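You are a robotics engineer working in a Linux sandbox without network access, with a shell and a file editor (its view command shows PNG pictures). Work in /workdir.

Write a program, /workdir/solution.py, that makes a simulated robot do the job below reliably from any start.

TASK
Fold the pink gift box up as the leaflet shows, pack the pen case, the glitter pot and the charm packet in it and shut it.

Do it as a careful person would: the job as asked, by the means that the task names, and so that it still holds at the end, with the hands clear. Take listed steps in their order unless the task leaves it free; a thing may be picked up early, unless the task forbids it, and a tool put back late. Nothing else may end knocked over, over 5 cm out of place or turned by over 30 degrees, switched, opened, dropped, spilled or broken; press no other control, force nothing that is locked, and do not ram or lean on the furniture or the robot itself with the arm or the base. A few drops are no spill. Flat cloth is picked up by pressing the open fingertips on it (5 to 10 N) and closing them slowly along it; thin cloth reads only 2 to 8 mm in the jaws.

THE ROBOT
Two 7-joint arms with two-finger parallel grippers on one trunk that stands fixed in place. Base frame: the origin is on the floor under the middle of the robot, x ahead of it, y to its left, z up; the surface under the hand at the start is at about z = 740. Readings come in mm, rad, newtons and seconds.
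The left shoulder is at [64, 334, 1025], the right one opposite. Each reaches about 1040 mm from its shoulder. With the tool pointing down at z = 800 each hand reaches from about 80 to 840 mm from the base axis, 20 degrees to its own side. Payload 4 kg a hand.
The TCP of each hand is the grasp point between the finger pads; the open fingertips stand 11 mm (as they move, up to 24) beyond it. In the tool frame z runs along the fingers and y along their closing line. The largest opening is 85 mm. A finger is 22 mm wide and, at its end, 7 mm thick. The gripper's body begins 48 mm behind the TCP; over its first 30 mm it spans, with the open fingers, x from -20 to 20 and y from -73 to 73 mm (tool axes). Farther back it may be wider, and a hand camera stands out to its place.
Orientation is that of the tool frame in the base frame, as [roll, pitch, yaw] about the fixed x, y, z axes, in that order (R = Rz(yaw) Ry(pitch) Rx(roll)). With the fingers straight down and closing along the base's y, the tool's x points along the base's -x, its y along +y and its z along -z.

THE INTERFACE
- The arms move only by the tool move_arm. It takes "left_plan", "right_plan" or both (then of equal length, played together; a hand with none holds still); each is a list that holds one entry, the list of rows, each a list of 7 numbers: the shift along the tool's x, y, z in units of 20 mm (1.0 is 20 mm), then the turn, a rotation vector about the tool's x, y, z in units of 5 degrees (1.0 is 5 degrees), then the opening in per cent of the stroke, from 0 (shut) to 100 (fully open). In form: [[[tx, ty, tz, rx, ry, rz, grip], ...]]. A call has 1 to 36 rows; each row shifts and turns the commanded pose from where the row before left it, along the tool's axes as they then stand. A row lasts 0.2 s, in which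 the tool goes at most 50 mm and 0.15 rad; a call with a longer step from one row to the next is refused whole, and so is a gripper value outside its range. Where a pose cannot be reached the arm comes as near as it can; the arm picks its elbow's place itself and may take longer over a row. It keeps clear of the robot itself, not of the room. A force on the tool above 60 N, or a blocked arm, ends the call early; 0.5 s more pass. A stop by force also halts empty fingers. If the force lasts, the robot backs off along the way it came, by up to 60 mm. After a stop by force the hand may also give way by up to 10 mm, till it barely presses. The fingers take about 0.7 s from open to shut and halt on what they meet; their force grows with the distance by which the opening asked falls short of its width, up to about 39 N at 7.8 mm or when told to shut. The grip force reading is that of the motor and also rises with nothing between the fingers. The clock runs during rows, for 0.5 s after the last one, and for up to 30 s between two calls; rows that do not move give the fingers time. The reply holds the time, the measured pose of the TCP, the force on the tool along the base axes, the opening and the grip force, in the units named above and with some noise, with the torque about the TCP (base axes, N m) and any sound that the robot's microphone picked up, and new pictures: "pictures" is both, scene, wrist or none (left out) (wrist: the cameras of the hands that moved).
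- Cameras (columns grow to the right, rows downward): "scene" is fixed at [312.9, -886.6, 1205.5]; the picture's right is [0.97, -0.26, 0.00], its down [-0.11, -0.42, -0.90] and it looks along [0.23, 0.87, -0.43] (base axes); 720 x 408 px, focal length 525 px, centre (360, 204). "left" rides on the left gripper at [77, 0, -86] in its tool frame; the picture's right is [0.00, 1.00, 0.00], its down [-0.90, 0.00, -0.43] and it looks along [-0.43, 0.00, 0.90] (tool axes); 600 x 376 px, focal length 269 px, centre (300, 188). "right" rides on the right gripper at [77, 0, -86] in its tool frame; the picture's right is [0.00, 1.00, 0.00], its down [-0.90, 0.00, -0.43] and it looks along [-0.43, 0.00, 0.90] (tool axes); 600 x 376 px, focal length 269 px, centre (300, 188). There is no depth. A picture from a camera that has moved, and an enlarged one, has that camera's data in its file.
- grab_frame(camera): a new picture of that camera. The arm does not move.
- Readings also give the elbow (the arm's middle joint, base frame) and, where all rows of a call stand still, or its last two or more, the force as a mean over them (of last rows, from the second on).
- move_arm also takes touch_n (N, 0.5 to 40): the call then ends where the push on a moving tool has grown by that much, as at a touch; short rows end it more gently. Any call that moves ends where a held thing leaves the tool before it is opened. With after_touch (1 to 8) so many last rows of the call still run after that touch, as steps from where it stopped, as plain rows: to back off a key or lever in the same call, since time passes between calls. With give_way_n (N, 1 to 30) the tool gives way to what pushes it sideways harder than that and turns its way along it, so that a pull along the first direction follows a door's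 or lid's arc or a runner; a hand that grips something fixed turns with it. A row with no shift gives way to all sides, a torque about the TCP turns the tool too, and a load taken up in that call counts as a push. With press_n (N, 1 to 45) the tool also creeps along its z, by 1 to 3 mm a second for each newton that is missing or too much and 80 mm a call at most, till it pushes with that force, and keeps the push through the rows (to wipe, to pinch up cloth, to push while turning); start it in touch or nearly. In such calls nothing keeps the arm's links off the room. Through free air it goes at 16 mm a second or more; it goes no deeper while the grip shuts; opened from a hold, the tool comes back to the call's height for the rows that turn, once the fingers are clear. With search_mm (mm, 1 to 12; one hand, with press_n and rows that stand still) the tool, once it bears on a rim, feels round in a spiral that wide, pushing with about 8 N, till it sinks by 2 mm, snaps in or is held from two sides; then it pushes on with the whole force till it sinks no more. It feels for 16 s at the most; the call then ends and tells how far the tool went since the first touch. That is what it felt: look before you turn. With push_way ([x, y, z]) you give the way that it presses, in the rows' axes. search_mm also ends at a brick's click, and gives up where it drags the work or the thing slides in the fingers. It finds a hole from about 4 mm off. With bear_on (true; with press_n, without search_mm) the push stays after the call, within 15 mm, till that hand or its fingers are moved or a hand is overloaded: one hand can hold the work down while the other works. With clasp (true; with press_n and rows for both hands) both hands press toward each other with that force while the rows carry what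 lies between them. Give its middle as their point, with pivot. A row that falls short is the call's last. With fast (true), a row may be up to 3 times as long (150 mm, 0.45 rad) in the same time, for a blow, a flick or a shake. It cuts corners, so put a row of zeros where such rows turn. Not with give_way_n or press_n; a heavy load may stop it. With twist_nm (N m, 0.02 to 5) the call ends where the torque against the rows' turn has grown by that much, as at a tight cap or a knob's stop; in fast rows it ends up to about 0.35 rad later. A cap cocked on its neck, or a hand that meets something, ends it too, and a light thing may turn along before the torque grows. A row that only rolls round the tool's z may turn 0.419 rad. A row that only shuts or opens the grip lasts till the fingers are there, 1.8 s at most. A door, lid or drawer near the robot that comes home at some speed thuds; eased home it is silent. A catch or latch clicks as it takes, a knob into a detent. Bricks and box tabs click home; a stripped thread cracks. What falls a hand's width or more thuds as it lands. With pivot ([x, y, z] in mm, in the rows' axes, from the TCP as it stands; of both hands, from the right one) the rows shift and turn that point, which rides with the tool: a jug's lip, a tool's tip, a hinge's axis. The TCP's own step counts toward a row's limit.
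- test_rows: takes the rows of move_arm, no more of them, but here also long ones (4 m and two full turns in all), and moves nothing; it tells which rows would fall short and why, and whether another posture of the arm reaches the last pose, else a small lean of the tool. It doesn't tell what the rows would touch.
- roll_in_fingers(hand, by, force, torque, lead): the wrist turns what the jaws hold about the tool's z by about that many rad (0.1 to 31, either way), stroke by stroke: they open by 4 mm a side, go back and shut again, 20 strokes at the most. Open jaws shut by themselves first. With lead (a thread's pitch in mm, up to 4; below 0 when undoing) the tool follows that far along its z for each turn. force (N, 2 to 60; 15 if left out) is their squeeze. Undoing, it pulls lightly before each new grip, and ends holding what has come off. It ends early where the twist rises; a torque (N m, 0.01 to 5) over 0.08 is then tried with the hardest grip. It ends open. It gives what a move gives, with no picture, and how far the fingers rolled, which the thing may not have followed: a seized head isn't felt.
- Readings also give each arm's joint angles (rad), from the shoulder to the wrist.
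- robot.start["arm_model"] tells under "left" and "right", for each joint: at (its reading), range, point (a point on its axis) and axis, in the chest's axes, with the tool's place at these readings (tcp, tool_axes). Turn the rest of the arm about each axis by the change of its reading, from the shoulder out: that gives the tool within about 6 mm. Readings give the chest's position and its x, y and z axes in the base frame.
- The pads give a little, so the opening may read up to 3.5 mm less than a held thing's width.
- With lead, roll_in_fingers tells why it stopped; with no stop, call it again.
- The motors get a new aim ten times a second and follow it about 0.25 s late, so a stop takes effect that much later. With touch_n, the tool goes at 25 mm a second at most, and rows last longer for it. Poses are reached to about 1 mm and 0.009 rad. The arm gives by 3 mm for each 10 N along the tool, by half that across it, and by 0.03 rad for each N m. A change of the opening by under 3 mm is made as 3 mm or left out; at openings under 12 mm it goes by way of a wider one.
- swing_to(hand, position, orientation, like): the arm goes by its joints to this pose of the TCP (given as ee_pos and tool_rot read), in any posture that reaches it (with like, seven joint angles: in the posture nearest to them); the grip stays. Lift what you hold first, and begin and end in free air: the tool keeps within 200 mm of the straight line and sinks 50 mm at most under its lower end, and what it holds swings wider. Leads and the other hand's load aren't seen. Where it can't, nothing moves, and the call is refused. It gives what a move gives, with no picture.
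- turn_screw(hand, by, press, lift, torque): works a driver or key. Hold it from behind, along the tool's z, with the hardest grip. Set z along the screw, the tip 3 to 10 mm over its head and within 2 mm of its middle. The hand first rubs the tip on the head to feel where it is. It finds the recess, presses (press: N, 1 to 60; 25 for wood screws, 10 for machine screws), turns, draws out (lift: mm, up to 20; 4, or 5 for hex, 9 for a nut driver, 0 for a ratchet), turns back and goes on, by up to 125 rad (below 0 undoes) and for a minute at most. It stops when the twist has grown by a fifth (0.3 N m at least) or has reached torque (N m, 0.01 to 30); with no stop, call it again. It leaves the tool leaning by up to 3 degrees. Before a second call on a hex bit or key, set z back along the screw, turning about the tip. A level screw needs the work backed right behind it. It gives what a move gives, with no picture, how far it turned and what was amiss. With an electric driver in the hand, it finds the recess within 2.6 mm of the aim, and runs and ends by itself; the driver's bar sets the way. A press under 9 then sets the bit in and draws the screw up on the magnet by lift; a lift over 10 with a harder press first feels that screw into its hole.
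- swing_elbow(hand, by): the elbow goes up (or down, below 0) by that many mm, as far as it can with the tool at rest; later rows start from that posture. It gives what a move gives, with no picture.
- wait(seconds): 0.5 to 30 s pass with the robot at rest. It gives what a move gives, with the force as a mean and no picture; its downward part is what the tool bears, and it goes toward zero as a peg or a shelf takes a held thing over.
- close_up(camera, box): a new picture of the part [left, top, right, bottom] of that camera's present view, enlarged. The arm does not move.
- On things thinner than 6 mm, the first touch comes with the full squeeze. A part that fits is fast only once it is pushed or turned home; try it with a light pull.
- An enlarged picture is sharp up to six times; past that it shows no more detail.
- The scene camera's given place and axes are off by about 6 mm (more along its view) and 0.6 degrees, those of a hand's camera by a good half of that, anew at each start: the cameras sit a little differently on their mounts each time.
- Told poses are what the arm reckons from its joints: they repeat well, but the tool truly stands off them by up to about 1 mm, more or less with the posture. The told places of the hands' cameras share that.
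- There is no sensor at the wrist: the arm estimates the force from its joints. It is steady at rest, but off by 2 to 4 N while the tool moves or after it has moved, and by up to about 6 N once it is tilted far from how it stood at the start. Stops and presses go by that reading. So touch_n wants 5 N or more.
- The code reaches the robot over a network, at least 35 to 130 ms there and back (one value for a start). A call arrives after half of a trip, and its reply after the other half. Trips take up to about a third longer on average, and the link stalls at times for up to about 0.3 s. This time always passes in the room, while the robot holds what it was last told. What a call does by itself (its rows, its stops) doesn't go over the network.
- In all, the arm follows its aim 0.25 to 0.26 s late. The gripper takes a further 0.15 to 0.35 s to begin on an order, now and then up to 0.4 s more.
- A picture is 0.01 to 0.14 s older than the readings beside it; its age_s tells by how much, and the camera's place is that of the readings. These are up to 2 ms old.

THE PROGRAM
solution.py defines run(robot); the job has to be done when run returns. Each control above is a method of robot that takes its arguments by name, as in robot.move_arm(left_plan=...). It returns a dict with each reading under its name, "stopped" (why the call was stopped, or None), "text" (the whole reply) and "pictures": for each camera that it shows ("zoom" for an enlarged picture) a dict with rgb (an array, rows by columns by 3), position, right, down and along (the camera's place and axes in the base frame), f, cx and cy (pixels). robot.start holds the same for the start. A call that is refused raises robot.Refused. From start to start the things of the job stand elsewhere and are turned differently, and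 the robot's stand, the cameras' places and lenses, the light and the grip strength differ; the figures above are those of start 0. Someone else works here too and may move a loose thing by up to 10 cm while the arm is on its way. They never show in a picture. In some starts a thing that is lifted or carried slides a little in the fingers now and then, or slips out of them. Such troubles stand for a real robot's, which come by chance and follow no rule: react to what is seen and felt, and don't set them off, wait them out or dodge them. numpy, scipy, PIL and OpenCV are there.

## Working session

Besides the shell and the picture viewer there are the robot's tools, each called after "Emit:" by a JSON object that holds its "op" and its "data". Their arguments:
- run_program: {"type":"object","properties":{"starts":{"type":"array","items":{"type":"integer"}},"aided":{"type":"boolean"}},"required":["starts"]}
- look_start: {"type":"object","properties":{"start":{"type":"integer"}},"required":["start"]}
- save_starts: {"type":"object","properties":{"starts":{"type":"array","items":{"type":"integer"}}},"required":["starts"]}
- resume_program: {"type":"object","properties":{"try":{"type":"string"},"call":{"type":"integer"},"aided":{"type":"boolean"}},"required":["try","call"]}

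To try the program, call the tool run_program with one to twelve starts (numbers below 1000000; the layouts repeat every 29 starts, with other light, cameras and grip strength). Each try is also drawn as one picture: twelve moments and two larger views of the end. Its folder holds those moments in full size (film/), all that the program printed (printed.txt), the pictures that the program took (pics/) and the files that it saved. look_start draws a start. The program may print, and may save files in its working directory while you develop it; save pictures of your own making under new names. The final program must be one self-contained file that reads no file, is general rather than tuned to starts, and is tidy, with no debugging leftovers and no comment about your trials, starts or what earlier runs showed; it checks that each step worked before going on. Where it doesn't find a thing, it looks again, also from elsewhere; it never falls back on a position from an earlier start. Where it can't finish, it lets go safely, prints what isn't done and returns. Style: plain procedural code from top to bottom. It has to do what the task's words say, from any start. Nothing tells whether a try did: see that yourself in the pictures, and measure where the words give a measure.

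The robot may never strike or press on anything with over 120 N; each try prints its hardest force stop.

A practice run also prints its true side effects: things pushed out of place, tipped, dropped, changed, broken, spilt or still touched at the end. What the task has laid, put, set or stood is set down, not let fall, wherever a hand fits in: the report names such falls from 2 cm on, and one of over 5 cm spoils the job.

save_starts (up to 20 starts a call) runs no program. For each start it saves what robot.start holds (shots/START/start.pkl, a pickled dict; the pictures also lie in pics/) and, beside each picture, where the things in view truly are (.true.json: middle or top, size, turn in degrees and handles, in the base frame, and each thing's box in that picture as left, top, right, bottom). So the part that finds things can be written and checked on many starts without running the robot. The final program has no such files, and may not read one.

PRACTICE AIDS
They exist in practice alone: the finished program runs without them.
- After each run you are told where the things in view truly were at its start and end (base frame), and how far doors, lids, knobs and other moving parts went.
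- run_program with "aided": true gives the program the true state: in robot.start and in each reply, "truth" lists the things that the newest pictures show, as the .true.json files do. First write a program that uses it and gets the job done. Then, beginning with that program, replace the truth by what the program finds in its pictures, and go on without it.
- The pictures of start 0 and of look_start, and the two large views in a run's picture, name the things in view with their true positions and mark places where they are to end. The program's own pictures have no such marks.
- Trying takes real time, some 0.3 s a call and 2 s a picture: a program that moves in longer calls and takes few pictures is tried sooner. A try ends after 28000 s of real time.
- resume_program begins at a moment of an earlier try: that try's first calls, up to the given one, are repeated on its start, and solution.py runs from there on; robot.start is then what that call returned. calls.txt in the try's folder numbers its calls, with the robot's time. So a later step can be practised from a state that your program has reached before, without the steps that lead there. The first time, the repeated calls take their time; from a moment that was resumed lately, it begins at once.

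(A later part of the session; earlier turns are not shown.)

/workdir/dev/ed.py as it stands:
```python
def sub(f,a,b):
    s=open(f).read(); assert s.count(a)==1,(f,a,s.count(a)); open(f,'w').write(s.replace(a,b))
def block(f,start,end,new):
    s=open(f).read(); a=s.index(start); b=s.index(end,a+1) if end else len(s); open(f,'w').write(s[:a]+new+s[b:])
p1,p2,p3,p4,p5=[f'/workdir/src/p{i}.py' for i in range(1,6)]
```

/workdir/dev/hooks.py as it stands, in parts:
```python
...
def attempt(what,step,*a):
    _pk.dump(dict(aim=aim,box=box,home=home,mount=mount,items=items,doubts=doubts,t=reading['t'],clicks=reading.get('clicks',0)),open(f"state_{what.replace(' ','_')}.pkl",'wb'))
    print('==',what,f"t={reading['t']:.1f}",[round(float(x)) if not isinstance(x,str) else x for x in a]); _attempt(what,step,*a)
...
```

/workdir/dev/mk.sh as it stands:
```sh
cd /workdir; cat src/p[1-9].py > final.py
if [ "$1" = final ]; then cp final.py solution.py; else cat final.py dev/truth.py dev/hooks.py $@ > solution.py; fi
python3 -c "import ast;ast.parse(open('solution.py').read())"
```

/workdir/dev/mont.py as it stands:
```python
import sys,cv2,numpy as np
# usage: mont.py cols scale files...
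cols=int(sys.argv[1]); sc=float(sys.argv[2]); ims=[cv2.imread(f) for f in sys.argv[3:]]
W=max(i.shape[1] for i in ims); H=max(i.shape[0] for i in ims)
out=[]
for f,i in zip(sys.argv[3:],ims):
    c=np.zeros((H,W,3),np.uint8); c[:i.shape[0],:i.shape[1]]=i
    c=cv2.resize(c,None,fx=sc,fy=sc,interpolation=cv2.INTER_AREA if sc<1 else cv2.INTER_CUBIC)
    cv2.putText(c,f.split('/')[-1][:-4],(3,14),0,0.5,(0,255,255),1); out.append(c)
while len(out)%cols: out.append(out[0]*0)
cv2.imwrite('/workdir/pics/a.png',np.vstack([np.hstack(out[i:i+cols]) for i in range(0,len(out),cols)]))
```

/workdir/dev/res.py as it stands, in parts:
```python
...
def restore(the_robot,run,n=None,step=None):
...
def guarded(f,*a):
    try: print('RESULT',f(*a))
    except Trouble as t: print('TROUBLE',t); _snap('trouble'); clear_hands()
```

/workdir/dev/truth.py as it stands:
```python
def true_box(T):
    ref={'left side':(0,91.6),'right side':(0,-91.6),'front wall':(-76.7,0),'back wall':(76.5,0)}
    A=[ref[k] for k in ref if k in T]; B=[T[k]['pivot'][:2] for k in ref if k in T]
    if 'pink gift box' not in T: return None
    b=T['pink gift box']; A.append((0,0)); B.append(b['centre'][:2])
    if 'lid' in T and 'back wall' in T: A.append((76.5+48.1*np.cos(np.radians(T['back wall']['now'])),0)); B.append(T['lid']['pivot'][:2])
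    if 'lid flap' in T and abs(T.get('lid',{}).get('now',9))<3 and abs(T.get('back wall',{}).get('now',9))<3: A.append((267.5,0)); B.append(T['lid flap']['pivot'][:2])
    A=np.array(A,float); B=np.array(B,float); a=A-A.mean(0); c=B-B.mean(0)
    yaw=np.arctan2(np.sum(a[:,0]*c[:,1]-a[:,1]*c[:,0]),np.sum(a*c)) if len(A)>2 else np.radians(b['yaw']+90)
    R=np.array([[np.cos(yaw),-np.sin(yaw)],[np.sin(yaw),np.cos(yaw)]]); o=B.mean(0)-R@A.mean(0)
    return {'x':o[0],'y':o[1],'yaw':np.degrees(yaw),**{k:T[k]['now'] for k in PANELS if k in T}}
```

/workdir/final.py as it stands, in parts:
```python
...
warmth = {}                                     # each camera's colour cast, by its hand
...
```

```bash
cd /workdir; awk '$0 ~ /10[4-9][0-9]\.|11[0-4][0-9]\./' runs/061_start117/calls.txt | cut -c1-220 | head -60
```

```text
422 1042.5 s move_arm
423 1044.5 s move_arm
424 1045.8 s move_arm
425 1047.2 s move_arm
426 1048.5 s move_arm
427 1048.6 s grab_frame
428 1055.1 s swing_to
429 1057.0 s move_arm
430 1058.0 s move_arm
431 1063.1 s move_arm
432 1067.7 s move_arm
433 1072.8 s move_arm
434 1075.6 s move_arm
435 1077.7 s move_arm
436 1079.0 s move_arm
437 1081.3 s move_arm
438 1083.8 s move_arm
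439 1085.8 s move_arm
440 1091.1 s move_arm
441 1093.2 s move_arm
442 1094.6 s move_arm
443 1097.1 s move_arm
444 1098.4 s move_arm
445 1100.8 s move_arm
446 1102.5 s move_arm
447 1104.0 s move_arm
448 1106.4 s move_arm
449 1115.1 s wait
450 1118.5 s move_arm
451 1121.6 s move_arm
452 1123.5 s move_arm
453 1125.9 s swing_to
454 1137.9 s swing_to
455 1138.0 s grab_frame
456 1138.2 s grab_frame
457 1141.8 s swing_to
458 1143.3 s swing_to
```

View /workdir/runs/061_start157/film.png

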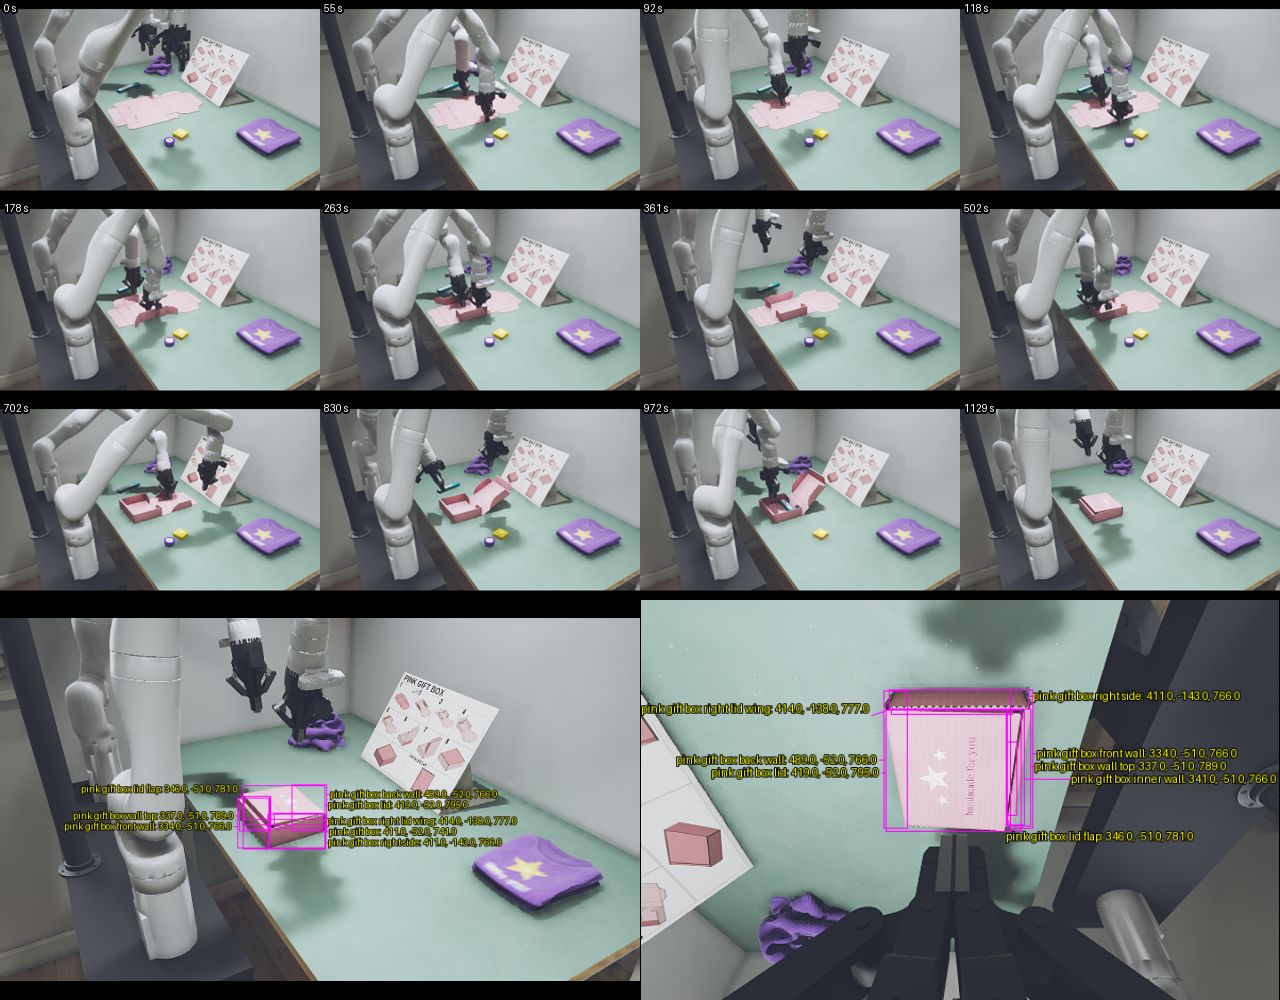

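```bash
cd /workdir; cat dev/res.py; echo ----; cat dev/x1.py; echo ----; cat dev/x2.py; echo; grep -n '101[0-9]\.[0-9] s\|102[0-9]\.[0-9] s' runs/061_start117/calls.txt; echo; awk '$2>1043 && $2<1130' runs/061_start157/calls.txt; grep -c "held thing" runs/05[457]*/log.txt runs/061*/log.txt | grep -v ':0'
```

```text
# ---- resume helper
def restore(the_robot,run,n=None,step=None):
    global robot
    robot=the_robot
    first=_pk.load(open('/workdir/shots/12/start.pkl','rb'))
    for k in('arm_model','chest position','chest axes'):
        if k not in robot.start: robot.start[k]=first[k]
    note(robot.start)
    d=_pk.load(open(f'/workdir/runs/{run}/'+(f'v{n:03d}.pkl' if n else f'state_{step}.pkl'),'rb'))
    box.clear(); box.update(d['box']); mount.update(d['mount']); items.update(d.get('items',{}))
    for h in BOTH: aim[h]=(*measured(h)[:2],max(0,round(opening(h)-0.3)) if opening(h)>3 else 0.0)
    home.update(d.get('home',{})); felt.update({h:force(h) for h in BOTH})
    if 'aim' in d: aim.update(d['aim']); doubts.extend(d['doubts']); reading['clicks']=d['clicks']
def guarded(f,*a):
    try: print('RESULT',f(*a))
    except Trouble as t: print('TROUBLE',t); _snap('trouble'); clear_hands()
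----
def ear9():
    hand,end,top=RIGHT,1,138
    def swept(angle, radius=40, up=14):
        return tip([end * (73.2 + radius * cos(angle)), hand * (91.6 - radius * sin(angle)), up], outward(hand))
    A=np.linspace(-60, top, 16)
    for i in range(0,16,2):
        move(hand,[swept(a) for a in A[i:i+2]],step=15); print(reading['left_contact_force'],reading['left_elbow'],reading['right_elbow'])
def lift9():
    hand, lean = min(((hand, lean) for hand in BOTH for lean in (4, 14, 24)),
                     key=lambda way: max(posture(way[0], on_wing(*way, angle))[1] for angle in (0, 78)))
    print(hand,lean)
    hold(-hand, [-10, -hand * 30, CARD], outward(-hand, 20), 25, 120)
    travel(hand, tip([160, hand * 86.7, 130], tool(U), width=45))
    move(hand, [(place(box, [205, hand * 86.7, 85]), tool(U, U, lean), 45), on_wing(hand, lean, 0, 45)], still=1)
    move(hand, [on_wing(hand, lean, 0)], still=3)
    A=np.linspace(3, 78, 20)
    for i in range(0,20,4):
        move(hand, [on_wing(hand, lean, angle) for angle in A[i:i+4]], step=15); print(opening(hand),reading['left_grip_force'],np.degrees(reading['left_joint angles']).round(),(measured(hand)[0]-aim[hand][0]))
    wait(6)
    move(hand, [on_wing(hand, lean, 78, 45)], still=4)
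    move(hand, [shifted(hand, [-15, 0, 60])],step=10)
    move(hand, [(place(box, [120, hand * 150, 230]), tool(U), 45)])
_SNAP=('shut_lid','push_lid_up','ear9','lift9','roll_inner_wall','raise_front')
def run(r):
    t=r.start['t']; print('t',t)
    if abs(t-797.4)<2: restore(r,'043_start2',38); guarded(shut_lid)
    elif abs(t-266.6)<2: restore(r,'043_start0',13); guarded(fold_front)
    elif abs(t-277.5)<2: restore(r,'043_start6',13); guarded(fold_front)
    elif abs(t-158.4)<2: restore(r,'043_start9',9); box.update(x=490.0,y=101.0,yaw=-0.2); guarded(ear9)
    elif abs(t-612.8)<2: restore(r,'043_start9',25); guarded(lift9)
----
_SNAP=('roll_inner_wall',)
def run(r):
    restore(r,'043_start6',13); guarded(fold_front)

411:411 1012.2 s move_arm
412:412 1014.2 s move_arm
413:413 1016.0 s move_arm
414:414 1016.2 s grab_frame
415:415 1017.7 s move_arm
416:416 1017.9 s grab_frame
417:417 1018.1 s grab_frame
418:418 1021.0 s move_arm
419:419 1024.8 s swing_to
420:420 1026.9 s swing_to

453 1044.2 s move_arm
454 1044.2 s grab_frame
455 1050.4 s swing_to
456 1051.4 s move_arm
457 1052.3 s move_arm
458 1057.3 s move_arm
459 1061.6 s move_arm
460 1066.6 s move_arm
461 1069.3 s move_arm
462 1071.2 s move_arm
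463 1072.4 s move_arm
464 1074.7 s move_arm
465 1077.0 s move_arm
466 1078.2 s move_arm
467 1083.3 s move_arm
468 1085.3 s move_arm
469 1086.7 s move_arm
470 1089.0 s move_arm
471 1090.1 s move_arm
472 1093.0 s move_arm
473 1095.0 s move_arm
474 1097.3 s move_arm
475 1105.8 s wait
476 1107.3 s move_arm
477 1110.7 s move_arm
478 1113.6 s move_arm
479 1115.4 s move_arm
480 1117.5 s swing_to
481 1129.0 s swing_to
482 1129.0 s grab_frame
483 1129.2 s grab_frame
runs/054_start0/log.txt:1
runs/054_start11/log.txt:1
runs/054_start6/log.txt:1
runs/054_start8/log.txt:1
runs/054_start9/log.txt:1
runs/055_start33/log.txt:1
runs/055_start5/log.txt:1
runs/057_start65/log.txt:1
runs/057_start71/log.txt:1
runs/061_start100/log.txt:1
runs/061_start117/log.txt:2
runs/061_start157/log.txt:2
```

```bash
cd /workdir; for d in runs/05[457]_* runs/061_*; do echo "$(basename $d) $(awk '/== shut the lid/{f=1} f' $d/log.txt | head -5 | grep -E 'held|v[0-9]' | sed 's/the held thing.*//' | sed 's/TEXT//' | tr '\n' '|' | cut -c1-250)"; done
```

```text
054_start0   v47 t=910 n=1 ok (417,-145,-0.4) err [ 1.3  1.  -0.1]|  v48 t=995 n=2 ok (419,-146,-0.2) err [2.9 0.9 0.1] BW=90/88 lid=91/95 LF=90/85 LBE=98/90 RBE=98/90|
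054_start1   v46 t=927 n=1 ok (410,-115,-0.0) err [ 0.4  0.6 -0.2]|  v47 t=1013 n=2 ok (410,-115,0.1) err [ 0.9  0.1 -0.2] WT=75/91 IW=90/88 BW=88/88 lid=92/94 LF=56/85 LBE=98/90 RBE=95/90|
054_start10   v43 t=907 n=1 ok (416,79,1.1) err [0.3 0.3 0.5]|  v44 t=991 n=2 ok (416,80,1.3) err [0.9 0.7 0.3] BW=88/88 lid=93/94 LF=90/85 LBE=99/90 RBE=98/90|
054_start11 
054_start12   v44 t=878 n=1 ok (409,-52,-0.0) err [-0.6 -1.   0.1] LS=96/92|  v45 t=962 n=2 ok (410,-52,0.1) err [ 2.  -1.2  0.1] FW=86/89 BW=90/88 lid=91/94 LF=56/85 LBE=98/90 RBE=98/91|
054_start13   v42 t=930 n=1 ok (407,9,0.5) err [ 0.4 -0.6  0.2]|  v43 t=1016 n=2 ok (407,10,0.4) err [ 1.2 -0.4  0. ] WT=73/91 IW=90/88 BW=87/88 lid=93/94 LF=54/85 LBE=97/90 RBE=96/90|
054_start4   v43 t=888 n=1 ok (414,37,0.2) err [-0.6 -1.   0.2] LF=58/54|  v44 t=973 n=2 ok (413,39,-0.4) err [-0.6  0.1 -0.1] WT=74/92 IW=90/88 BW=86/88 lid=94/94 LF=56/85 LBE=98/90 RBE=101/90|
054_start6   v45 t=917 n=1 ok (428,43,1.4) err [ 0.5 -1.   0.4] LF=54/52|  v46 t=1001 n=2 ok (427,44,1.5) err [-0.   0.   0.3] IW=90/88 BW=86/88 lid=94/95 LF=48/85 LBE=99/90 RBE=97/90|
054_start8 
054_start9   v46 t=945 n=1 ok (404,100,0.6) err [ 0.8 -0.1  0.1] FW=94/89|  v47 t=1030 n=2 ok (400,100,0.3) err [-3.9 -0.1  0.1] IW=91/87 BW=81/87 lid=98/93 LF=58/86 LBE=97/90 RBE=100/90|
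055_start11   v44 t=924 n=1 ok (373,-75,-0.1) err [1.  0.2 0.2]|  v45 t=1008 n=2 ok (370,-74,0.1) err [-1.1  0.9  0.1] BW=84/88 lid=96/94 LF=57/85 LBE=99/90|
055_start14   v44 t=932 n=1 ok (375,5,0.9) err [-0.3 -0.2  0.3] LLW=96/94|  v45 t=1017 n=2 ok (376,5,1.0) err [1.7 0.3 0.1] FW=87/89 BW=90/88 lid=91/95 LF=90/85 LBE=99/90|
055_start2   v46 t=938 n=1 ok (416,-167,-0.8) err [ 0.3  0.1 -0.2]|  v47 t=1025 n=2 ok (414,-167,-0.6) err [ 1.1 -0.2  0.1] BW=87/88 lid=93/95 LF=56/85 LBE=97/90 RBE=101/90|
055_start3   v48 t=960 n=1 ok (377,-69,-0.7) err [ 2.4  0.9 -0.3] LLW=95/90|  v49 t=1044 n=2 ok (379,-70,-0.3) err [4.4 0.5 0.2] WT=74/92 BW=90/88 lid=90/94 LF=90/86 LBE=99/90|
055_start30   v44 t=978 n=1 ok (415,-115,-1.9) err [ 1.2 -0.9 -0.1] LLW=95/91|  v45 t=1064 n=2 ok (417,-117,-2.0) err [ 3.1 -1.4  0. ] FW=87/89 BW=90/88 lid=90/94 LF=90/86 LBE=99/90 RBE=99/90|
055_start33   v46 t=931 n=1 ok (414,37,0.5) err [-0.2 -0.1  0.2]|    stopped in row 3 (left hand): |  v47 t=1015 n=2 ok (415,38,0.5) err [ 1.9 -0.6 -0. ] BW=89/87 lid=91/94 LF=57/86 LBE=98/90 RBE=99/90|
055_start38   v44 t=950 n=1 ok (404,101,1.1) err [0.3 0.6 0.3]|  v45 t=1034 n=2 ok (406,102,0.5) err [2.7 1.3 0.2] FW=86/89 WT=80/92 IW=90/88 BW=90/88 lid=91/95 LF=56/85 LBE=98/90|
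055_start5   v44 t=947 n=1 ok (413,47,0.3) err [-0.3 -0.5  0. ]|  v45 t=1032 n=2 ok (414,48,0.2) err [ 0.7 -0.9 -0.2] BW=88/88 lid=93/95 LF=90/85 LBE=97/90 LLW=96/93 RBE=101/90|
055_start7   v44 t=939 n=1 ok (414,-17,-0.7) err [ 0.1  0.1 -0. ] IW=91/87 LLW=95/90|  v45 t=1022 n=2 ok (410,-18,-0.7) err [-2.7 -0.4 -0. ] FW=94/89 IW=95/88 BW=83/88 lid=97/95 LF=56/85 LBE=99/90 RBE=98/90|
055_start8   v44 t=934 n=1 ok (416,-148,-1.1) err [-0.4  1.   0.1]|  v45 t=1019 n=2 ok (418,-149,-0.8) err [1.5 0.8 0.2] FW=87/89 BW=89/88 lid=90/94 LF=90/86 LBE=100/90 RBE=99/90|
057_start58   v50 t=971 n=1 ok (416,-145,-1.0) err [-0.1 -0.1 -0.4]|  v51 t=1056 n=2 ok (417,-146,-0.7) err [ 1.9 -0.6  0.1] BW=89/88 lid=91/94 LF=57/85 LBE=99/90 RBE=101/90|
057_start59   v50 t=998 n=1 ok (415,-115,-1.0) err [ 2.   0.3 -0.3] FW=94/90 LLW=95/90|  v51 t=1084 n=2 ok (412,-115,-0.7) err [-1.1 -0.1 -0.1] WT=0/92 BW=84/88 lid=96/94 LF=57/85 RBE=98/90|
057_start60   v50 t=961 n=1 ok (414,-164,-0.9) err [ 1.6  0.8 -0.2]|  v51 t=1046 n=2 ok (417,-163,-0.5) err [3.4 0.6 0. ] FW=87/89 IW=90/88 BW=89/88 lid=90/95 LF=57/85 LBE=99/90 RBE=97/90|
057_start61   v50 t=927 n=1 ok (375,-71,-0.1) err [ 0.7 -0.3  0.1] LS=96/92 LLW=96/90|  v51 t=1012 n=2 ok (377,-70,0.4) err [ 3.  -0.2  0.2] BW=90/88 lid=91/94 LF=90/85 RBE=96/90|
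057_start63   v58 t=1042 n=1 ok (414,48,0.0) err [ 0.2 -1.5  0.2] FW=91/89 LF=58/53|  v59 t=1126 n=2 ok (414,49,-0.2) err [ 1.4 -1.3 -0.2] FW=89/89 BW=88/88 lid=93/94 LF=56/85 LBE=98/89 RBE=103/90|
057_start64   v50 t=981 n=1 ok (424,42,0.7) err [-0.7 -1.1 -0. ]|  v51 t=1065 n=2 ok (422,43,0.6) err [-1.  -0.9  0.2] BW=86/88 lid=94/94 LF=48/85 LBE=100/90 RBE=100/90|
057_start65   v50 t=968 n=1 ok (413,-16,-1.1) err [-0.1  0.2 -0.1] LF=55/52 LLW=96/90|  v51 t=1051 n=2 ok (413,-17,-1.1) err [ 1.9 -0.7 -0.1] FW=87/89 BW=89/88 lid=91/95 LF=90/85 LBE=98/90 RBE=98/90|
057_start66   v50 t=972 n=1 ok (416,-148,-1.5) err [ 1.1  0.3 -0.1]|  v51 t=1057 n=2 ok (417,-149,-1.4) err [ 1.9 -0.9  0.1] BW=88/88 lid=92/94 LF=90/85 LBE=100/90 RBE=96/90|
057_start68   v50 t=1007 n=1 ok (417,78,0.3) err [ 1.9 -0.7  0. ]|  v51 t=1092 n=2 ok (419,78,0.2) err [ 2.6 -0.4 -0.1] WT=75/92 BW=88/88 lid=93/94 LF=90/85 LBE=98/90 RBE=98/90|
057_start70   v52 t=998 n=1 ok (414,-52,-0.5) err [ 1.2  1.2 -0.1] FW=94/90 IW=93/87|  v53 t=1084 n=2 ok (412,-52,-0.2) err [-1.3  1.3 -0.1] IW=96/87 BW=84/88 lid=96/94 LF=56/85 LBE=100/90 RBE=96/90|
057_start71   v54 t=1003 n=1 ok (408,9,1.0) err [ 0.7 -1.   0.6] RS=98/92|  v55 t=1088 n=2 ok (410,11,0.8) err [ 1.5 -0.1  0.3] BW=88/88 lid=93/94 LF=90/85 LBE=99/90 LLW=96/94|
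057_start72 
061_start100   v50 t=956 n=1 ok (407,11,0.2) err [-0.5 -0.5  0.1] FW=94/90 IW=97/87 LLW=97/93|  v51 t=1039 n=2 ok (404,11,-0.0) err [-2.3 -0.9  0. ] BW=85/88 lid=95/94 LF=57/85 LBE=96/90 RBE=99/90|
061_start117   v52 t=1048 n=1 ok (415,-115,-1.3) err [ 1.1  0.6 -0.1] LS=98/91 LLW=98/90|    stopped in row 6 (right hand): |  v53 t=1138 n=2 ok (415,-116,-1.6) err [-1.6  0.4  0.1] BW=53/83 lid=51/54 LF=44/23 RBE=97/89|
061_start122   v50 t=983 n=1 ok (428,44,-0.3) err [-0.7  0.7 -0.4]|  v51 t=1067 n=2 ok (427,43,-0.4) err [-0.8 -0.1 -0.2] BW=86/88 lid=94/94 LF=48/86 LBE=98/90 RBE=99/90|
061_start123   v55 t=1018 n=1 ok (413,31,0.4) err [-1.5  0.3  0.1]|  v56 t=1104 n=2 ok (406,31,0.5) err [-5.6  0.7  0.1] BW=81/88 lid=99/94 LF=57/86 LBE=100/90 RBE=100/90|
061_start147   v52 t=968 n=1 ok (416,-166,-0.9) err [ 0.4 -0.6 -0.2]|  v53 t=1053 n=2 ok (417,-166,-0.4) err [ 1.9 -0.5  0.4] BW=89/88 lid=91/94 LF=55/85 LBE=97/90 RBE=101/90|
061_start154   v50 t=996 n=1 ok (403,101,1.0) err [0.3 0.2 0.1] FW=92/89|  v51 t=1080 n=2 ok (404,103,0.9) err [ 1.9  0.9 -0.1] FW=88/89 WT=82/92 BW=89/88 lid=91/94 LF=58/85 LBE=98/90|
061_start157   v63 t=1044 n=1 ok (411,-53,-0.5) err [ 0.3 -0.2 -0.2] WT=76/92 LLW=96/90|    stopped in row 3 (right hand): |  v64 t=1129 n=2 ok (414,-52,-0.3) err [ 3.4 -0.3 -0.1] FW=87/89 BW=90/87 lid=86/89 LF=90/90 LBE=100/90 RBE=97/90|
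061_start174   v52 t=970 n=1 ok (416,-146,-0.8) err [-0.3 -0.5 -0.5] FW=94/89 IW=94/87|  v53 t=1055 n=2 ok (413,-146,-0.6) err [-2.4 -0.9 -0.3] IW=97/87 BW=84/88 lid=96/94 LF=56/85 LBE=99/90 RBE=98/91|
061_start188   v59 t=1010 n=1 ok (379,5,0.1) err [ 1.3 -1.6  0.4] WT=76/92|  v60 t=1093 n=2 ok (379,7,-0.2) err [ 1.9 -0.9  0.1] BW=88/88 lid=92/94 LF=90/85 LBE=99/90 RBE=97/90|
061_start72   v50 t=991 n=1 ok (376,3,-0.1) err [ 0.1 -0.4 -0.2] IW=94/87 RS=96/91|  v51 t=1076 n=2 ok (373,4,-0.2) err [-2.2 -0.2  0. ] BW=84/88 lid=95/94 LF=58/85 LBE=99/90 RBE=99/90 RLW=96/90|
061_start91   v59 t=1032 n=1 ok (416,38,0.7) err [ 0.  -0.6  0.3] WT=76/92|  v60 t=1117 n=2 ok (416,39,0.9) err [1.7 0.3 0. ] BW=87/88 lid=93/95 LF=90/85 LBE=97/90|
061_start99   v50 t=970 n=1 ok (412,-52,-1.0) err [ 0.1 -0.5 -0.1] LF=57/52|  v51 t=1055 n=2 ok (412,-51,-0.8) err [1.  0.2 0.1] BW=88/88 lid=93/94 LF=55/85 LBE=99/90 RBE=98/90|
```

```bash
cd /workdir; grep warmth runs/061_start117/log.txt runs/061_start157/log.txt
python3 - <<'E'
exec(open('/workdir/dev/ed.py').read())
sub('/workdir/dev/hooks.py',"dict(aim=aim,box=box,home=home,","dict(warmth=warmth,aim=aim,box=box,home=home,")
sub('/workdir/dev/res.py',"home.update(d.get('home',{}));","home.update(d.get('home',{})); warmth.update(d.get('warmth',{}));")
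E
cat > dev/x4.py <<'E'
_SNAP=('shut_lid',)
def run(r):
    restore(r,'061_start117',step='shut_the_lid'); guarded(shut_lid)
E
bash dev/mk.sh dev/res.py dev/x4.py
```

```text
runs/061_start117/log.txt:   warmth [0.0, 0.0, 0.03] mount [1.77, -1.98, 3.49, -0.03, 0.22, 0.28] [-0.65, 0.39, -0.44, -0.58, 0.28, 0.07]
runs/061_start157/log.txt:   warmth [-0.01, -0.13, 0.0] mount [-0.64, 1.97, 0.54, 0.06, 0.1, 0.16] [2.66, -1.53, 3.58, 0.18, 0.35, -0.27]
```

Emit:
{"op": "resume_program", "data": {"try": "061_start117", "call": 417, "aided": true}}

```text
start 117: the program ran to its end; ended at 1140 s after 55 calls; force stops 0; side effects: none; picture: runs/062_start117/film.png
truly, at the start (base frame, mm): pink gift box middle [554.0, -119.0, 741.0], turned -126.0 degrees; pen case middle [566.0, 242.0, 749.0], turned 111.0 degrees; pink gift box inside top [556.0, -120.0, 743.0], turned -126.0 degrees; glitter pot middle [425.0, -336.0, 750.0], turned -88.0 degrees; charm packet middle [525.0, -341.0, 749.0], turned -82.0 degrees; pink gift box inner wall middle [429.0, -28.0, 741.0], turned to 0.0 degrees (shut 90.0, open 0.0); pink gift box wall top middle [450.0, -44.0, 741.0], turned to -0.0 degrees (shut 90.0, open 0.0); pink gift box front wall middle [473.0, -60.0, 741.0], turned to -0.0 degrees (shut 90.0, open 0.0); pink gift box right side middle [487.0, -213.0, 741.0], turned to 0.0 degrees (shut 90.0, open 0.0); pink gift box right back ear middle [568.0, -271.0, 741.0], turned to 0.0 degrees (shut 90.0, open 0.0); pink gift box left front ear middle [539.0, 35.0, 741.0], turned to -0.0 degrees (shut 90.0, open 0.0); pink gift box right front ear middle [404.0, -153.0, 741.0], turned to -0.0 degrees (shut 90.0, open 0.0); pink gift box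 right lid wing middle [655.0, -321.0, 741.0], turned to 0.0 degrees (shut 90.0, open 0.0); pink gift box back wall middle [636.0, -178.0, 741.0], turned to -0.0 degrees (shut 90.0, open 0.0); pink gift box left side middle [622.0, -25.0, 741.0], turned to 0.0 degrees (shut 90.0, open 0.0); pink gift box lid middle [714.0, -234.0, 741.0], turned to 0.0 degrees (shut 90.0, open 0.0)
truly, at the end (base frame, mm): pink gift box middle [439.0, -116.0, 741.0], turned -91.0 degrees; pink gift box right lid wing middle [440.0, -203.0, 784.0], turned to 92.6 degrees (shut 90.0, open 0.0); pink gift box left lid wing middle [444.0, -29.0, 784.0], turned to 89.9 degrees (shut 90.0, open 0.0); pink gift box lid middle [448.0, -116.0, 802.0], turned to 83.7 degrees (shut 90.0, open 0.0); pink gift box right side middle [437.0, -207.0, 766.0], turned to 91.2 degrees (shut 90.0, open 0.0); pink gift box lid flap middle [375.0, -115.0, 794.0], turned to 91.7 degrees (shut 90.0, open 0.0); pink gift box left side middle [441.0, -25.0, 766.0], turned to 91.4 degrees (shut 90.0, open 0.0); pink gift box wall top middle [366.0, -115.0, 789.0], turned to 91.9 degrees (shut 90.0, open 0.0); pink gift box inner wall middle [370.0, -115.0, 766.0], turned to 87.2 degrees (shut 90.0, open 0.0); pink gift box front wall middle [362.0, -115.0, 766.0], turned to 89.4 degrees (shut 90.0, open 0.0); pink gift box back wall middle [517.0, -118.0, 766.0], turned to 86.5 degrees (shut 90.0, open 0.0)
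truly, parts that move: pink gift box inner wall turns from 90 (shut) to 0 (open) degrees: 0 at the start, 0 to 109.8 on the way, 87.2 at the end; pink gift box wall top turns from 90 (shut) to 0 (open) degrees: -0 at the start, -0 to 97.8 on the way, 91.9 at the end; pink gift box front wall turns from 90 (shut) to 0 (open) degrees: -0 at the start, -0 to 91.3 on the way, 89.4 at the end; pink gift box right side turns from 90 (shut) to 0 (open) degrees: 0 at the start, -0.2 to 160.7 on the way, 91.2 at the end; pink gift box right back ear turns from 90 (shut) to 0 (open) degrees: 0 at the start, -78.3 to 157.7 on the way, 89.4 at the end; pink gift box left front ear turns from 90 (shut) to 0 (open) degrees: -0 at the start, -76.1 to 171.8 on the way, 90 at the end; pink gift box right front ear turns from 90 (shut) to 0 (open) degrees: -0 at the start, -78.4 to 162.1 on the way, 90 at the end; pink gift box right lid wing turns from 90 (shut) to 0 (open) degrees: 0 at the start, 0 to 157.2 on the way, 92.6 at the end
```

```bash
cd /workdir; cat runs/062_start117/log.txt | cut -c1-260; python3 dev/mont.py 4 0.8 runs/062_start117/s*.png
```

```text
  v1 t=1047 n=1 ok (415,-115,-1.3) err [ 1.3  0.6 -0.3] FW=91/89 WT=76/92 IW=90/87 BW=44/43 LF=53/50 LS=98/91 LFE=91/90 LBE=99/91 LLW=98/90 RS=96/91 RFE=101/90 RBE=98/92 RLW=97/94
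   s1 shut_lid:9 t=1070 -1.0 -1.0 0 {'WT': 92.0, 'IW': 87.2, 'RS': 91.2, 'RFE': 90.0, 'FW': 89.5, 'RLW': 93.7, 'RBE': 92.0, 'LFE': 90.0, 'lid': 35.4, 'LS': 91.4, 'BW': 90.6, 'LF': 50.1, 'LLW': 90.1, 'LBE': 91.2} F [-1.  0. 22.] [ 1. -0.  1.] w
   s2 shut_lid:10 t=1074 -1.0 -1.0 0 {} F [ 0. -1. 23.] [ 0. -0.  1.] w 72.8/0
   s3 shut_lid:11 t=1076 -1.0 -1.0 0 {'lid': 49.4} F [ 0. -1. 23.] [ 0. -1.  2.] w 72.8/1
   s4 shut_lid:13 t=1080 -1.0 -1.0 0 {} F [ 1. -1. -1.] [ 0. -1.  2.] w 72.8/0
   s5 shut_lid:14 t=1082 -1.0 -1.0 0 {'lid': 68.3} F [ 1. -1. -0.] [-1. -1.  3.] w 73.3/2
   s6 shut_lid:15 t=1084 -7.0 -1.0 0 {} F [ 1. -0. -0.] [ 0. -1.  2.] w 72.8/1
   s7 shut_lid:16 t=1090 2.0 -1.0 0 {'lid': 74.8, 'BW': 85.9, 'LF': 90.8} F [-6.  1.  0.] [ 4. -2.  1.] w 73.3/1
   s8 shut_lid:17 t=1092 2.0 -1.0 0 {'lid': 78.7} F [-4.  0.  3.] [ 4. -2.  4.] w 73.9/2
   s9 shut_lid:19 t=1094 2.0 -1.0 0 {} F [-2.  1.  3.] [ 4. -2.  4.] w 73.6/3
   s10 shut_lid:20 t=1097 2.0 -1.0 0 {'RBE': 89.4} F [-2.  0.  3.] [ 1. -3. 15.] w 78.4/11
   s11 shut_lid:21 t=1098 2.0 -1.0 0 {} F [0. 1. 2.] [ 0. -3. 16.] w 78.1/10
   s12 shut_lid:22 t=1101 2.0 -1.0 0 {} F [1. 1. 3.] [ 3. -2. 12.] w 78.1/5
   s13 shut_lid:23 t=1104 3.0 -1.0 0 {'lid': 81.3, 'LF': 118.3} F [-14.   1.   1.] [ 9. -1.  9.] w 79.2/7
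   s14 shut_lid:24 t=1106 8.0 -2.0 1 {'lid': 85.1, 'LF': 110.9} F [-15.   1.   4.] [12. -2.  8.] w 76.8/6
   TEXT stopped in row 6 (right hand): the held thing left the tool; the commanded pose is now the measured one
   s15 shut_lid:26 t=1120 24.0 -0.0 0 {'LF': 91.7} F [-1. -1.  0.] [ 0. -1.  0.] w 72.0/0
   s16 shut_lid:27 t=1123 24.0 -0.0 0 {} F [ 1.  0. -1.] [ 0. -1.  0.] w 72.0/0
  v2 t=1140 n=2 ok (432,-116,-1.0) err [-7.   0.5  0.2] FW=99/89 BW=75/86 lid=94/84 LF=90/92 LS=102/91 LFE=94/90 RBE=98/89
RESULT False
```

View /workdir/pics/a.png

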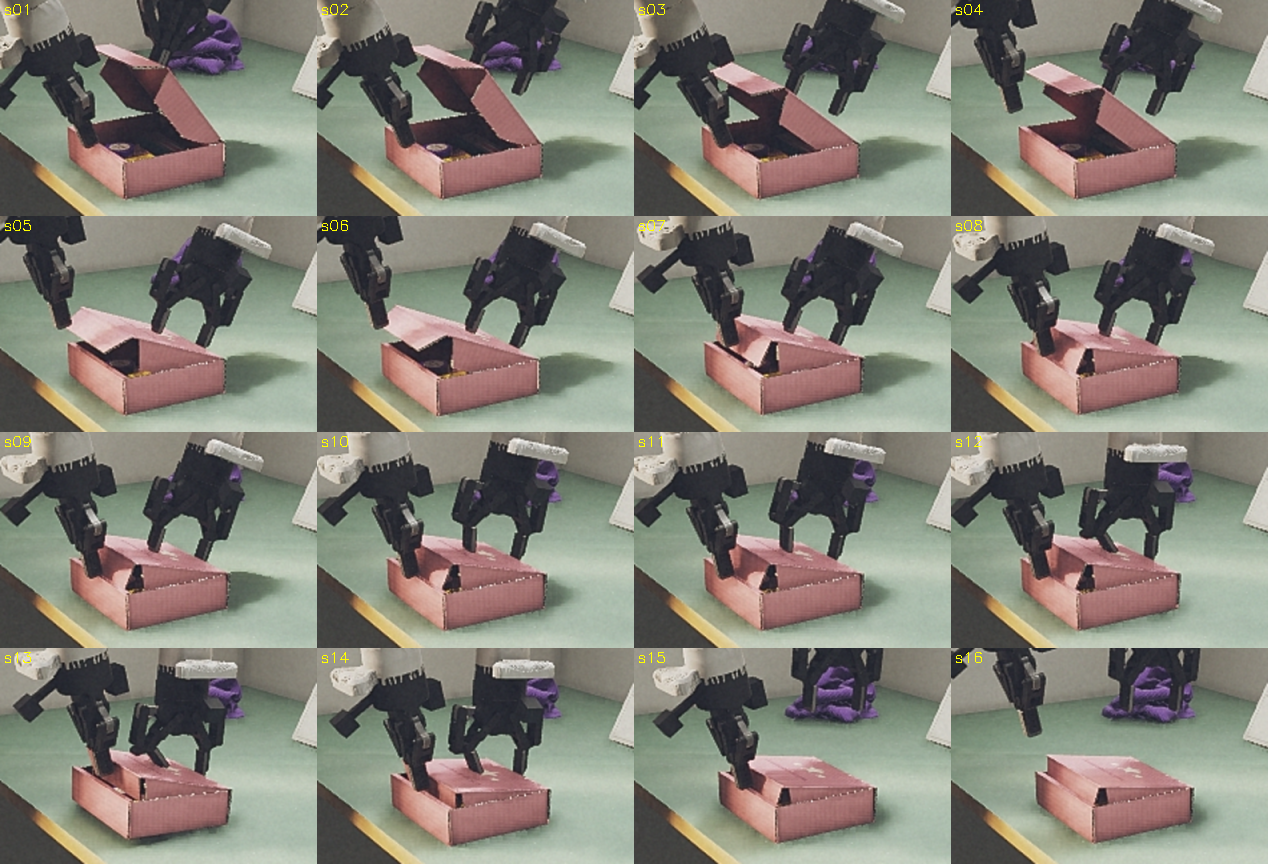

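```bash
cd /workdir; grep -l "shut_lid:" runs/*/log.txt; for f in $(grep -l "shut_lid:" runs/0[45]*/log.txt | tail -5); do echo "## $f"; grep "shut_lid:" $f | tail -14| cut -c1-170; done; grep -n "grip" runs/061_start117/log.txt | head; for d in runs/061*; do echo $d $(grep roll_inner $d/log.txt | head -1 | sed 's/.*w //'); done
```

```text
runs/042_start6/log.txt
runs/043_start2/log.txt
runs/043_start3/log.txt
runs/043_start5/log.txt
runs/043_start7/log.txt
runs/044_start2/log.txt
runs/062_start117/log.txt
## runs/043_start2/log.txt
   s32 shut_lid:23 t=981 -19.0 1.0 0 {'BW': 50.5, 'lid': 42.4} F [ 2. -1.  0.] [ 0. -0. -1.]
   s35 shut_lid:8 t=1036 -9.0 0.0 0 {'BW': 69.2, 'lid': 56.1} F [ 1.  1. 23.] [1. 0. 2.]
   s36 shut_lid:10 t=1039 -9.0 0.0 0 {} F [-0.  1. -0.] [1. 0. 1.]
   s37 shut_lid:11 t=1043 -10.0 0.0 0 {'BW': 84.8, 'lid': 71.5, 'RLW': 91.0} F [1. 1. 2.] [-1. -2.  1.]
   s38 shut_lid:12 t=1045 -7.0 1.0 -1 {'LBE': 90.9, 'LF': 69.1, 'RBE': 90.6} F [1. 0. 1.] [-1. -1.  0.]
   s39 shut_lid:13 t=1048 -7.0 1.0 -1 {} F [1. 0. 1.] [-0.  1.  0.]
   s40 shut_lid:15 t=1049 -7.0 1.0 -1 {} F [1. 1. 1.] [0. 1. 0.]
   s41 shut_lid:16 t=1053 -5.0 0.0 -1 {'LF': 115.3} F [-4. -0.  3.] [3. 1. 0.]
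   s42 shut_lid:17 t=1055 -4.0 0.0 0 {'lid': 79.3, 'LF': 109.6} F [-1.  0.  2.] [2. 0. 1.]
   s43 shut_lid:18 t=1058 -20.0 1.0 -1 {'BW': 67.7, 'lid': 47.5, 'LF': 64.8} F [1. 0. 1.] [0. 0. 0.]
   s44 shut_lid:19 t=1061 -20.0 1.0 -1 {} F [0. 0. 1.] [0. 0. 0.]
   s45 shut_lid:20 t=1063 -20.0 1.0 -1 {'lid': 50.0, 'LF': 79.3} F [0. 2. 4.] [1. 0. 0.]
   s46 shut_lid:22 t=1075 -21.0 1.0 -1 {'LF': 64.8} F [ 2. -1.  1.] [0. 0. 0.]
   s47 shut_lid:23 t=1079 -21.0 1.0 -1 {'BW': 51.0, 'lid': 44.7} F [ 2. -1.  1.] [-1. -0. -1.]
## runs/043_start3/log.txt
   s17 shut_lid:23 t=888 -83.0 4.0 -3 {'lid': 11.5} F [0. 2. 2.] [ 1. -1.  0.]
   s20 shut_lid:8 t=943 -2.0 -0.0 1 {'BW': 90.6, 'lid': 30.5} F [-1.  3. 25.] [ 1. -3.  1.]
   s21 shut_lid:10 t=946 -20.0 0.0 0 {'lid': 22.1} F [ 1.  0. -0.] [ 1. -3.  1.]
   s22 shut_lid:11 t=950 -49.0 1.0 -3 {'lid': 33.3} F [0. 1. 0.] [ 1. -1.  5.]
   s23 shut_lid:12 t=952 -60.0 1.0 -3 {'lid': 21.6} F [-2.  1.  2.] [ 1. -1.  2.]
   s24 shut_lid:13 t=955 -61.0 1.0 -3 {} F [-1.  1.  1.] [ 1. -2. -1.]
   s25 shut_lid:15 t=957 -61.0 1.0 -3 {'BW': 88.5} F [-1.  1.  1.] [ 1. -2. -1.]
   s26 shut_lid:16 t=961 -61.0 1.0 -3 {'BW': 79.0, 'lid': 25.1, 'LF': 77.6} F [-1. -0.  2.] [ 1. -2. -1.]
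   s27 shut_lid:17 t=962 -61.0 1.0 -3 {'BW': 75.4, 'lid': 34.4, 'LF': 100.4} F [-1.  2.  6.] [ 1. -2. -1.]
   s28 shut_lid:18 t=966 -61.0 1.0 -3 {'BW': 69.9, 'lid': 19.4} F [0. 2. 1.] [ 1. -2. -1.]
   s29 shut_lid:19 t=968 -61.0 1.0 -3 {} F [0. 2. 1.] [ 2. -2. -1.]
   s30 shut_lid:20 t=971 -61.0 1.0 -3 {} F [-0.  1.  2.] [ 1. -2. -1.]
   s31 shut_lid:22 t=982 -62.0 2.0 -3 {'LF': 54.3} F [ 1.  1. -0.] [ 2. -2. -1.]
   s32 shut_lid:23 t=986 -62.0 2.0 -3 {'BW': 46.7, 'lid': 15.8} F [1. 1. 0.] [ 0. -2.  0.]
## runs/043_start5/log.txt
   s32 shut_lid:23 t=987 -48.0 -22.0 -15 {'LBE': 101.1, 'LLW': 93.5, 'BW': 19.8, 'lid': 67.1, 'RLW': 92.6, 'LF': 55.6} F [ 0. -1.  0.] [ 2. -0. -0.]
   s35 shut_lid:8 t=1046 -22.0 -83.0 -46 {'LBE': 165.9, 'LLW': 100.7, 'RBE': 166.7, 'lid': 86.3, 'RLW': 99.2, 'LF': 42.7} F [ 1. -0.  2.] [-3.  1.  2.]
   s36 shut_lid:10 t=1050 -30.0 -77.0 -44 {'LBE': 101.1, 'LLW': 93.5, 'RBE': 101.2, 'lid': 65.3} F [-0. -0.  0.] [ 1. -0. -0.]
   s37 shut_lid:11 t=1053 -30.0 -77.0 -44 {} F [-0. -1.  1.] [ 1.  0. -0.]
   s38 shut_lid:12 t=1055 -30.0 -77.0 -44 {} F [-0. -1.  1.] [ 0. -0.  1.]
   s39 shut_lid:13 t=1058 -31.0 -77.0 -44 {} F [0. 0. 1.] [ 1. -0.  1.]
   s40 shut_lid:15 t=1060 -31.0 -77.0 -44 {} F [-1. -1.  0.] [ 0. -0.  1.]
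   s41 shut_lid:16 t=1064 -31.0 -77.0 -44 {} F [-1. -1. -0.] [-1.  0.  0.]
   s42 shut_lid:17 t=1066 -31.0 -77.0 -44 {} F [-1. -1.  0.] [1. 0. 1.]
   s43 shut_lid:18 t=1069 -31.0 -77.0 -44 {} F [-1. -1.  0.] [-0.  0. -1.]
   s44 shut_lid:19 t=1072 -31.0 -77.0 -44 {} F [-1. -1.  0.] [ 1. -0.  2.]
   s45 shut_lid:20 t=1074 -31.0 -77.0 -44 {} F [-1. -1.  0.] [ 1. -3.  6.]
   s46 shut_lid:22 t=1086 -31.0 -77.0 -44 {} F [-1. -1.  0.] [2. 0. 1.]
   s47 shut_lid:23 t=1090 -31.0 -77.0 -44 {} F [-0. -0.  1.] [2. 0. 1.]
## runs/043_start7/log.txt
   s32 shut_lid:23 t=991 -18.0 0.0 0 {'lid': 42.8, 'BW': 50.7} F [ 2. -0. -0.] [-1. -1.  0.]
   s35 shut_lid:8 t=1046 -6.0 0.0 0 {'lid': 56.5, 'BW': 70.0} F [ 0.  1. 24.] [0. 0. 2.]
   s36 shut_lid:10 t=1050 -6.0 0.0 0 {} F [ 0.  1. -1.] [0. 1. 1.]
   s37 shut_lid:11 t=1053 -7.0 0.0 0 {'RBE': 91.7, 'lid': 72.4, 'BW': 85.0} F [ 0. -1. -1.] [-2. -1.  2.]
   s38 shut_lid:12 t=1056 -6.0 0.0 0 {'LF': 66.7} F [-0. -0.  0.] [-2. -1.  2.]
   s39 shut_lid:13 t=1059 -6.0 0.0 0 {} F [-0.  0.  1.] [-1.  1.  2.]
   s40 shut_lid:15 t=1060 -6.0 0.0 0 {} F [0. 0. 1.] [ 1. -0.  0.]
   s41 shut_lid:16 t=1064 -4.0 -1.0 0 {'LF': 114.0} F [-3.  1.  1.] [ 4. -0.  0.]
   s42 shut_lid:17 t=1066 -4.0 -1.0 0 {'lid': 79.3, 'LF': 107.2} F [-1.  0.  1.] [2. 0. 0.]
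   s43 shut_lid:18 t=1069 -19.0 1.0 -1 {'lid': 47.0, 'BW': 68.4, 'LF': 64.0} F [ 0. -0.  0.] [1. 0. 0.]
   s44 shut_lid:19 t=1072 -19.0 1.0 -1 {} F [ 1.  1. -0.] [ 1. -0.  0.]
   s45 shut_lid:20 t=1074 -19.0 1.0 -1 {'LF': 80.3} F [-1. -0.  2.] [2. 0. 0.]
   s46 shut_lid:22 t=1086 -20.0 0.0 -1 {'LF': 64.0} F [ 0. -2. -0.] [ 1. -0.  0.]
   s47 shut_lid:23 t=1090 -20.0 0.0 -1 {'lid': 44.7, 'BW': 50.9} F [ 1. -2. -0.] [-1.  1. -1.]
## runs/044_start2/log.txt
   s5 shut_lid:11 t=850 -1.0 1.0 0 {'lid': 49.4} F [ 1. -1. 25.] [ 0. -0.  3.]
   s6 shut_lid:13 t=853 -1.0 1.0 0 {} F [ 2. -0.  2.] [ 0. -0.  2.]
   s7 shut_lid:14 t=856 -1.0 1.0 0 {'lid': 69.1} F [ 2. -0.  2.] [-1. -0.  3.]
   s8 shut_lid:15 t=857 -5.0 0.0 0 {} F [ 2. -0.  2.] [ 1. -0.  2.]
   s9 shut_lid:16 t=862 2.0 -0.0 0 {'lid': 72.6, 'BW': 88.2, 'LF': 97.2} F [-5.  2.  3.] [3. 0. 0.]
   s10 shut_lid:17 t=864 2.0 1.0 0 {'lid': 78.9, 'LF': 94.7} F [-1.  0.  3.] [ 4. -1.  2.]
   s11 shut_lid:19 t=866 2.0 1.0 0 {} F [0. 2. 7.] [ 3. -1.  2.]
   s12 shut_lid:20 t=868 1.0 1.0 0 {'lid': 83.9} F [-1.  3.  8.] [ 3. -1.  3.]
   s13 shut_lid:21 t=870 0.0 1.0 0 {} F [4. 1. 6.] [ 1. -0.  3.]
   s14 shut_lid:22 t=872 -1.0 1.0 0 {'RBE': 89.5, 'lid': 94.3, 'LF': 85.4, 'LBE': 89.8} F [3. 1. 5.] [ 1. -0.  0.]
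   s15 shut_lid:23 t=874 -1.0 1.0 0 {} F [-0.  0.  2.] [ 0. -0.  0.]
   s16 shut_lid:24 t=877 -1.0 1.0 0 {} F [-0.  1.  4.] [ 0. -0.  0.]
   s17 shut_lid:26 t=889 -1.0 1.0 0 {} F [-0.  1.  4.] [ 1. -0.  0.]
   s18 shut_lid:27 t=892 -1.0 1.0 0 {} F [0. 1. 1.] [ 1. -0.  0.]
71:   gripped pen case 29.6 lean 0
77:   gripped glitter pot 43.5 lean 0
83:   gripped charm packet 49.3 lean 0
runs/061_start100 0.0 9.2
runs/061_start117 16.8 0.0
runs/061_start122 0.0 9.3
runs/061_start123 0.0 18.5
runs/061_start147 9.2 0.0
runs/061_start154 0.0 19.6
runs/061_start157 9.2 0.0
runs/061_start174 9.3 0.0
runs/061_start188 0.0 9.1
runs/061_start72 0.0 19.9
runs/061_start91 0.0 9.1
runs/061_start99 13.5 0.0
```

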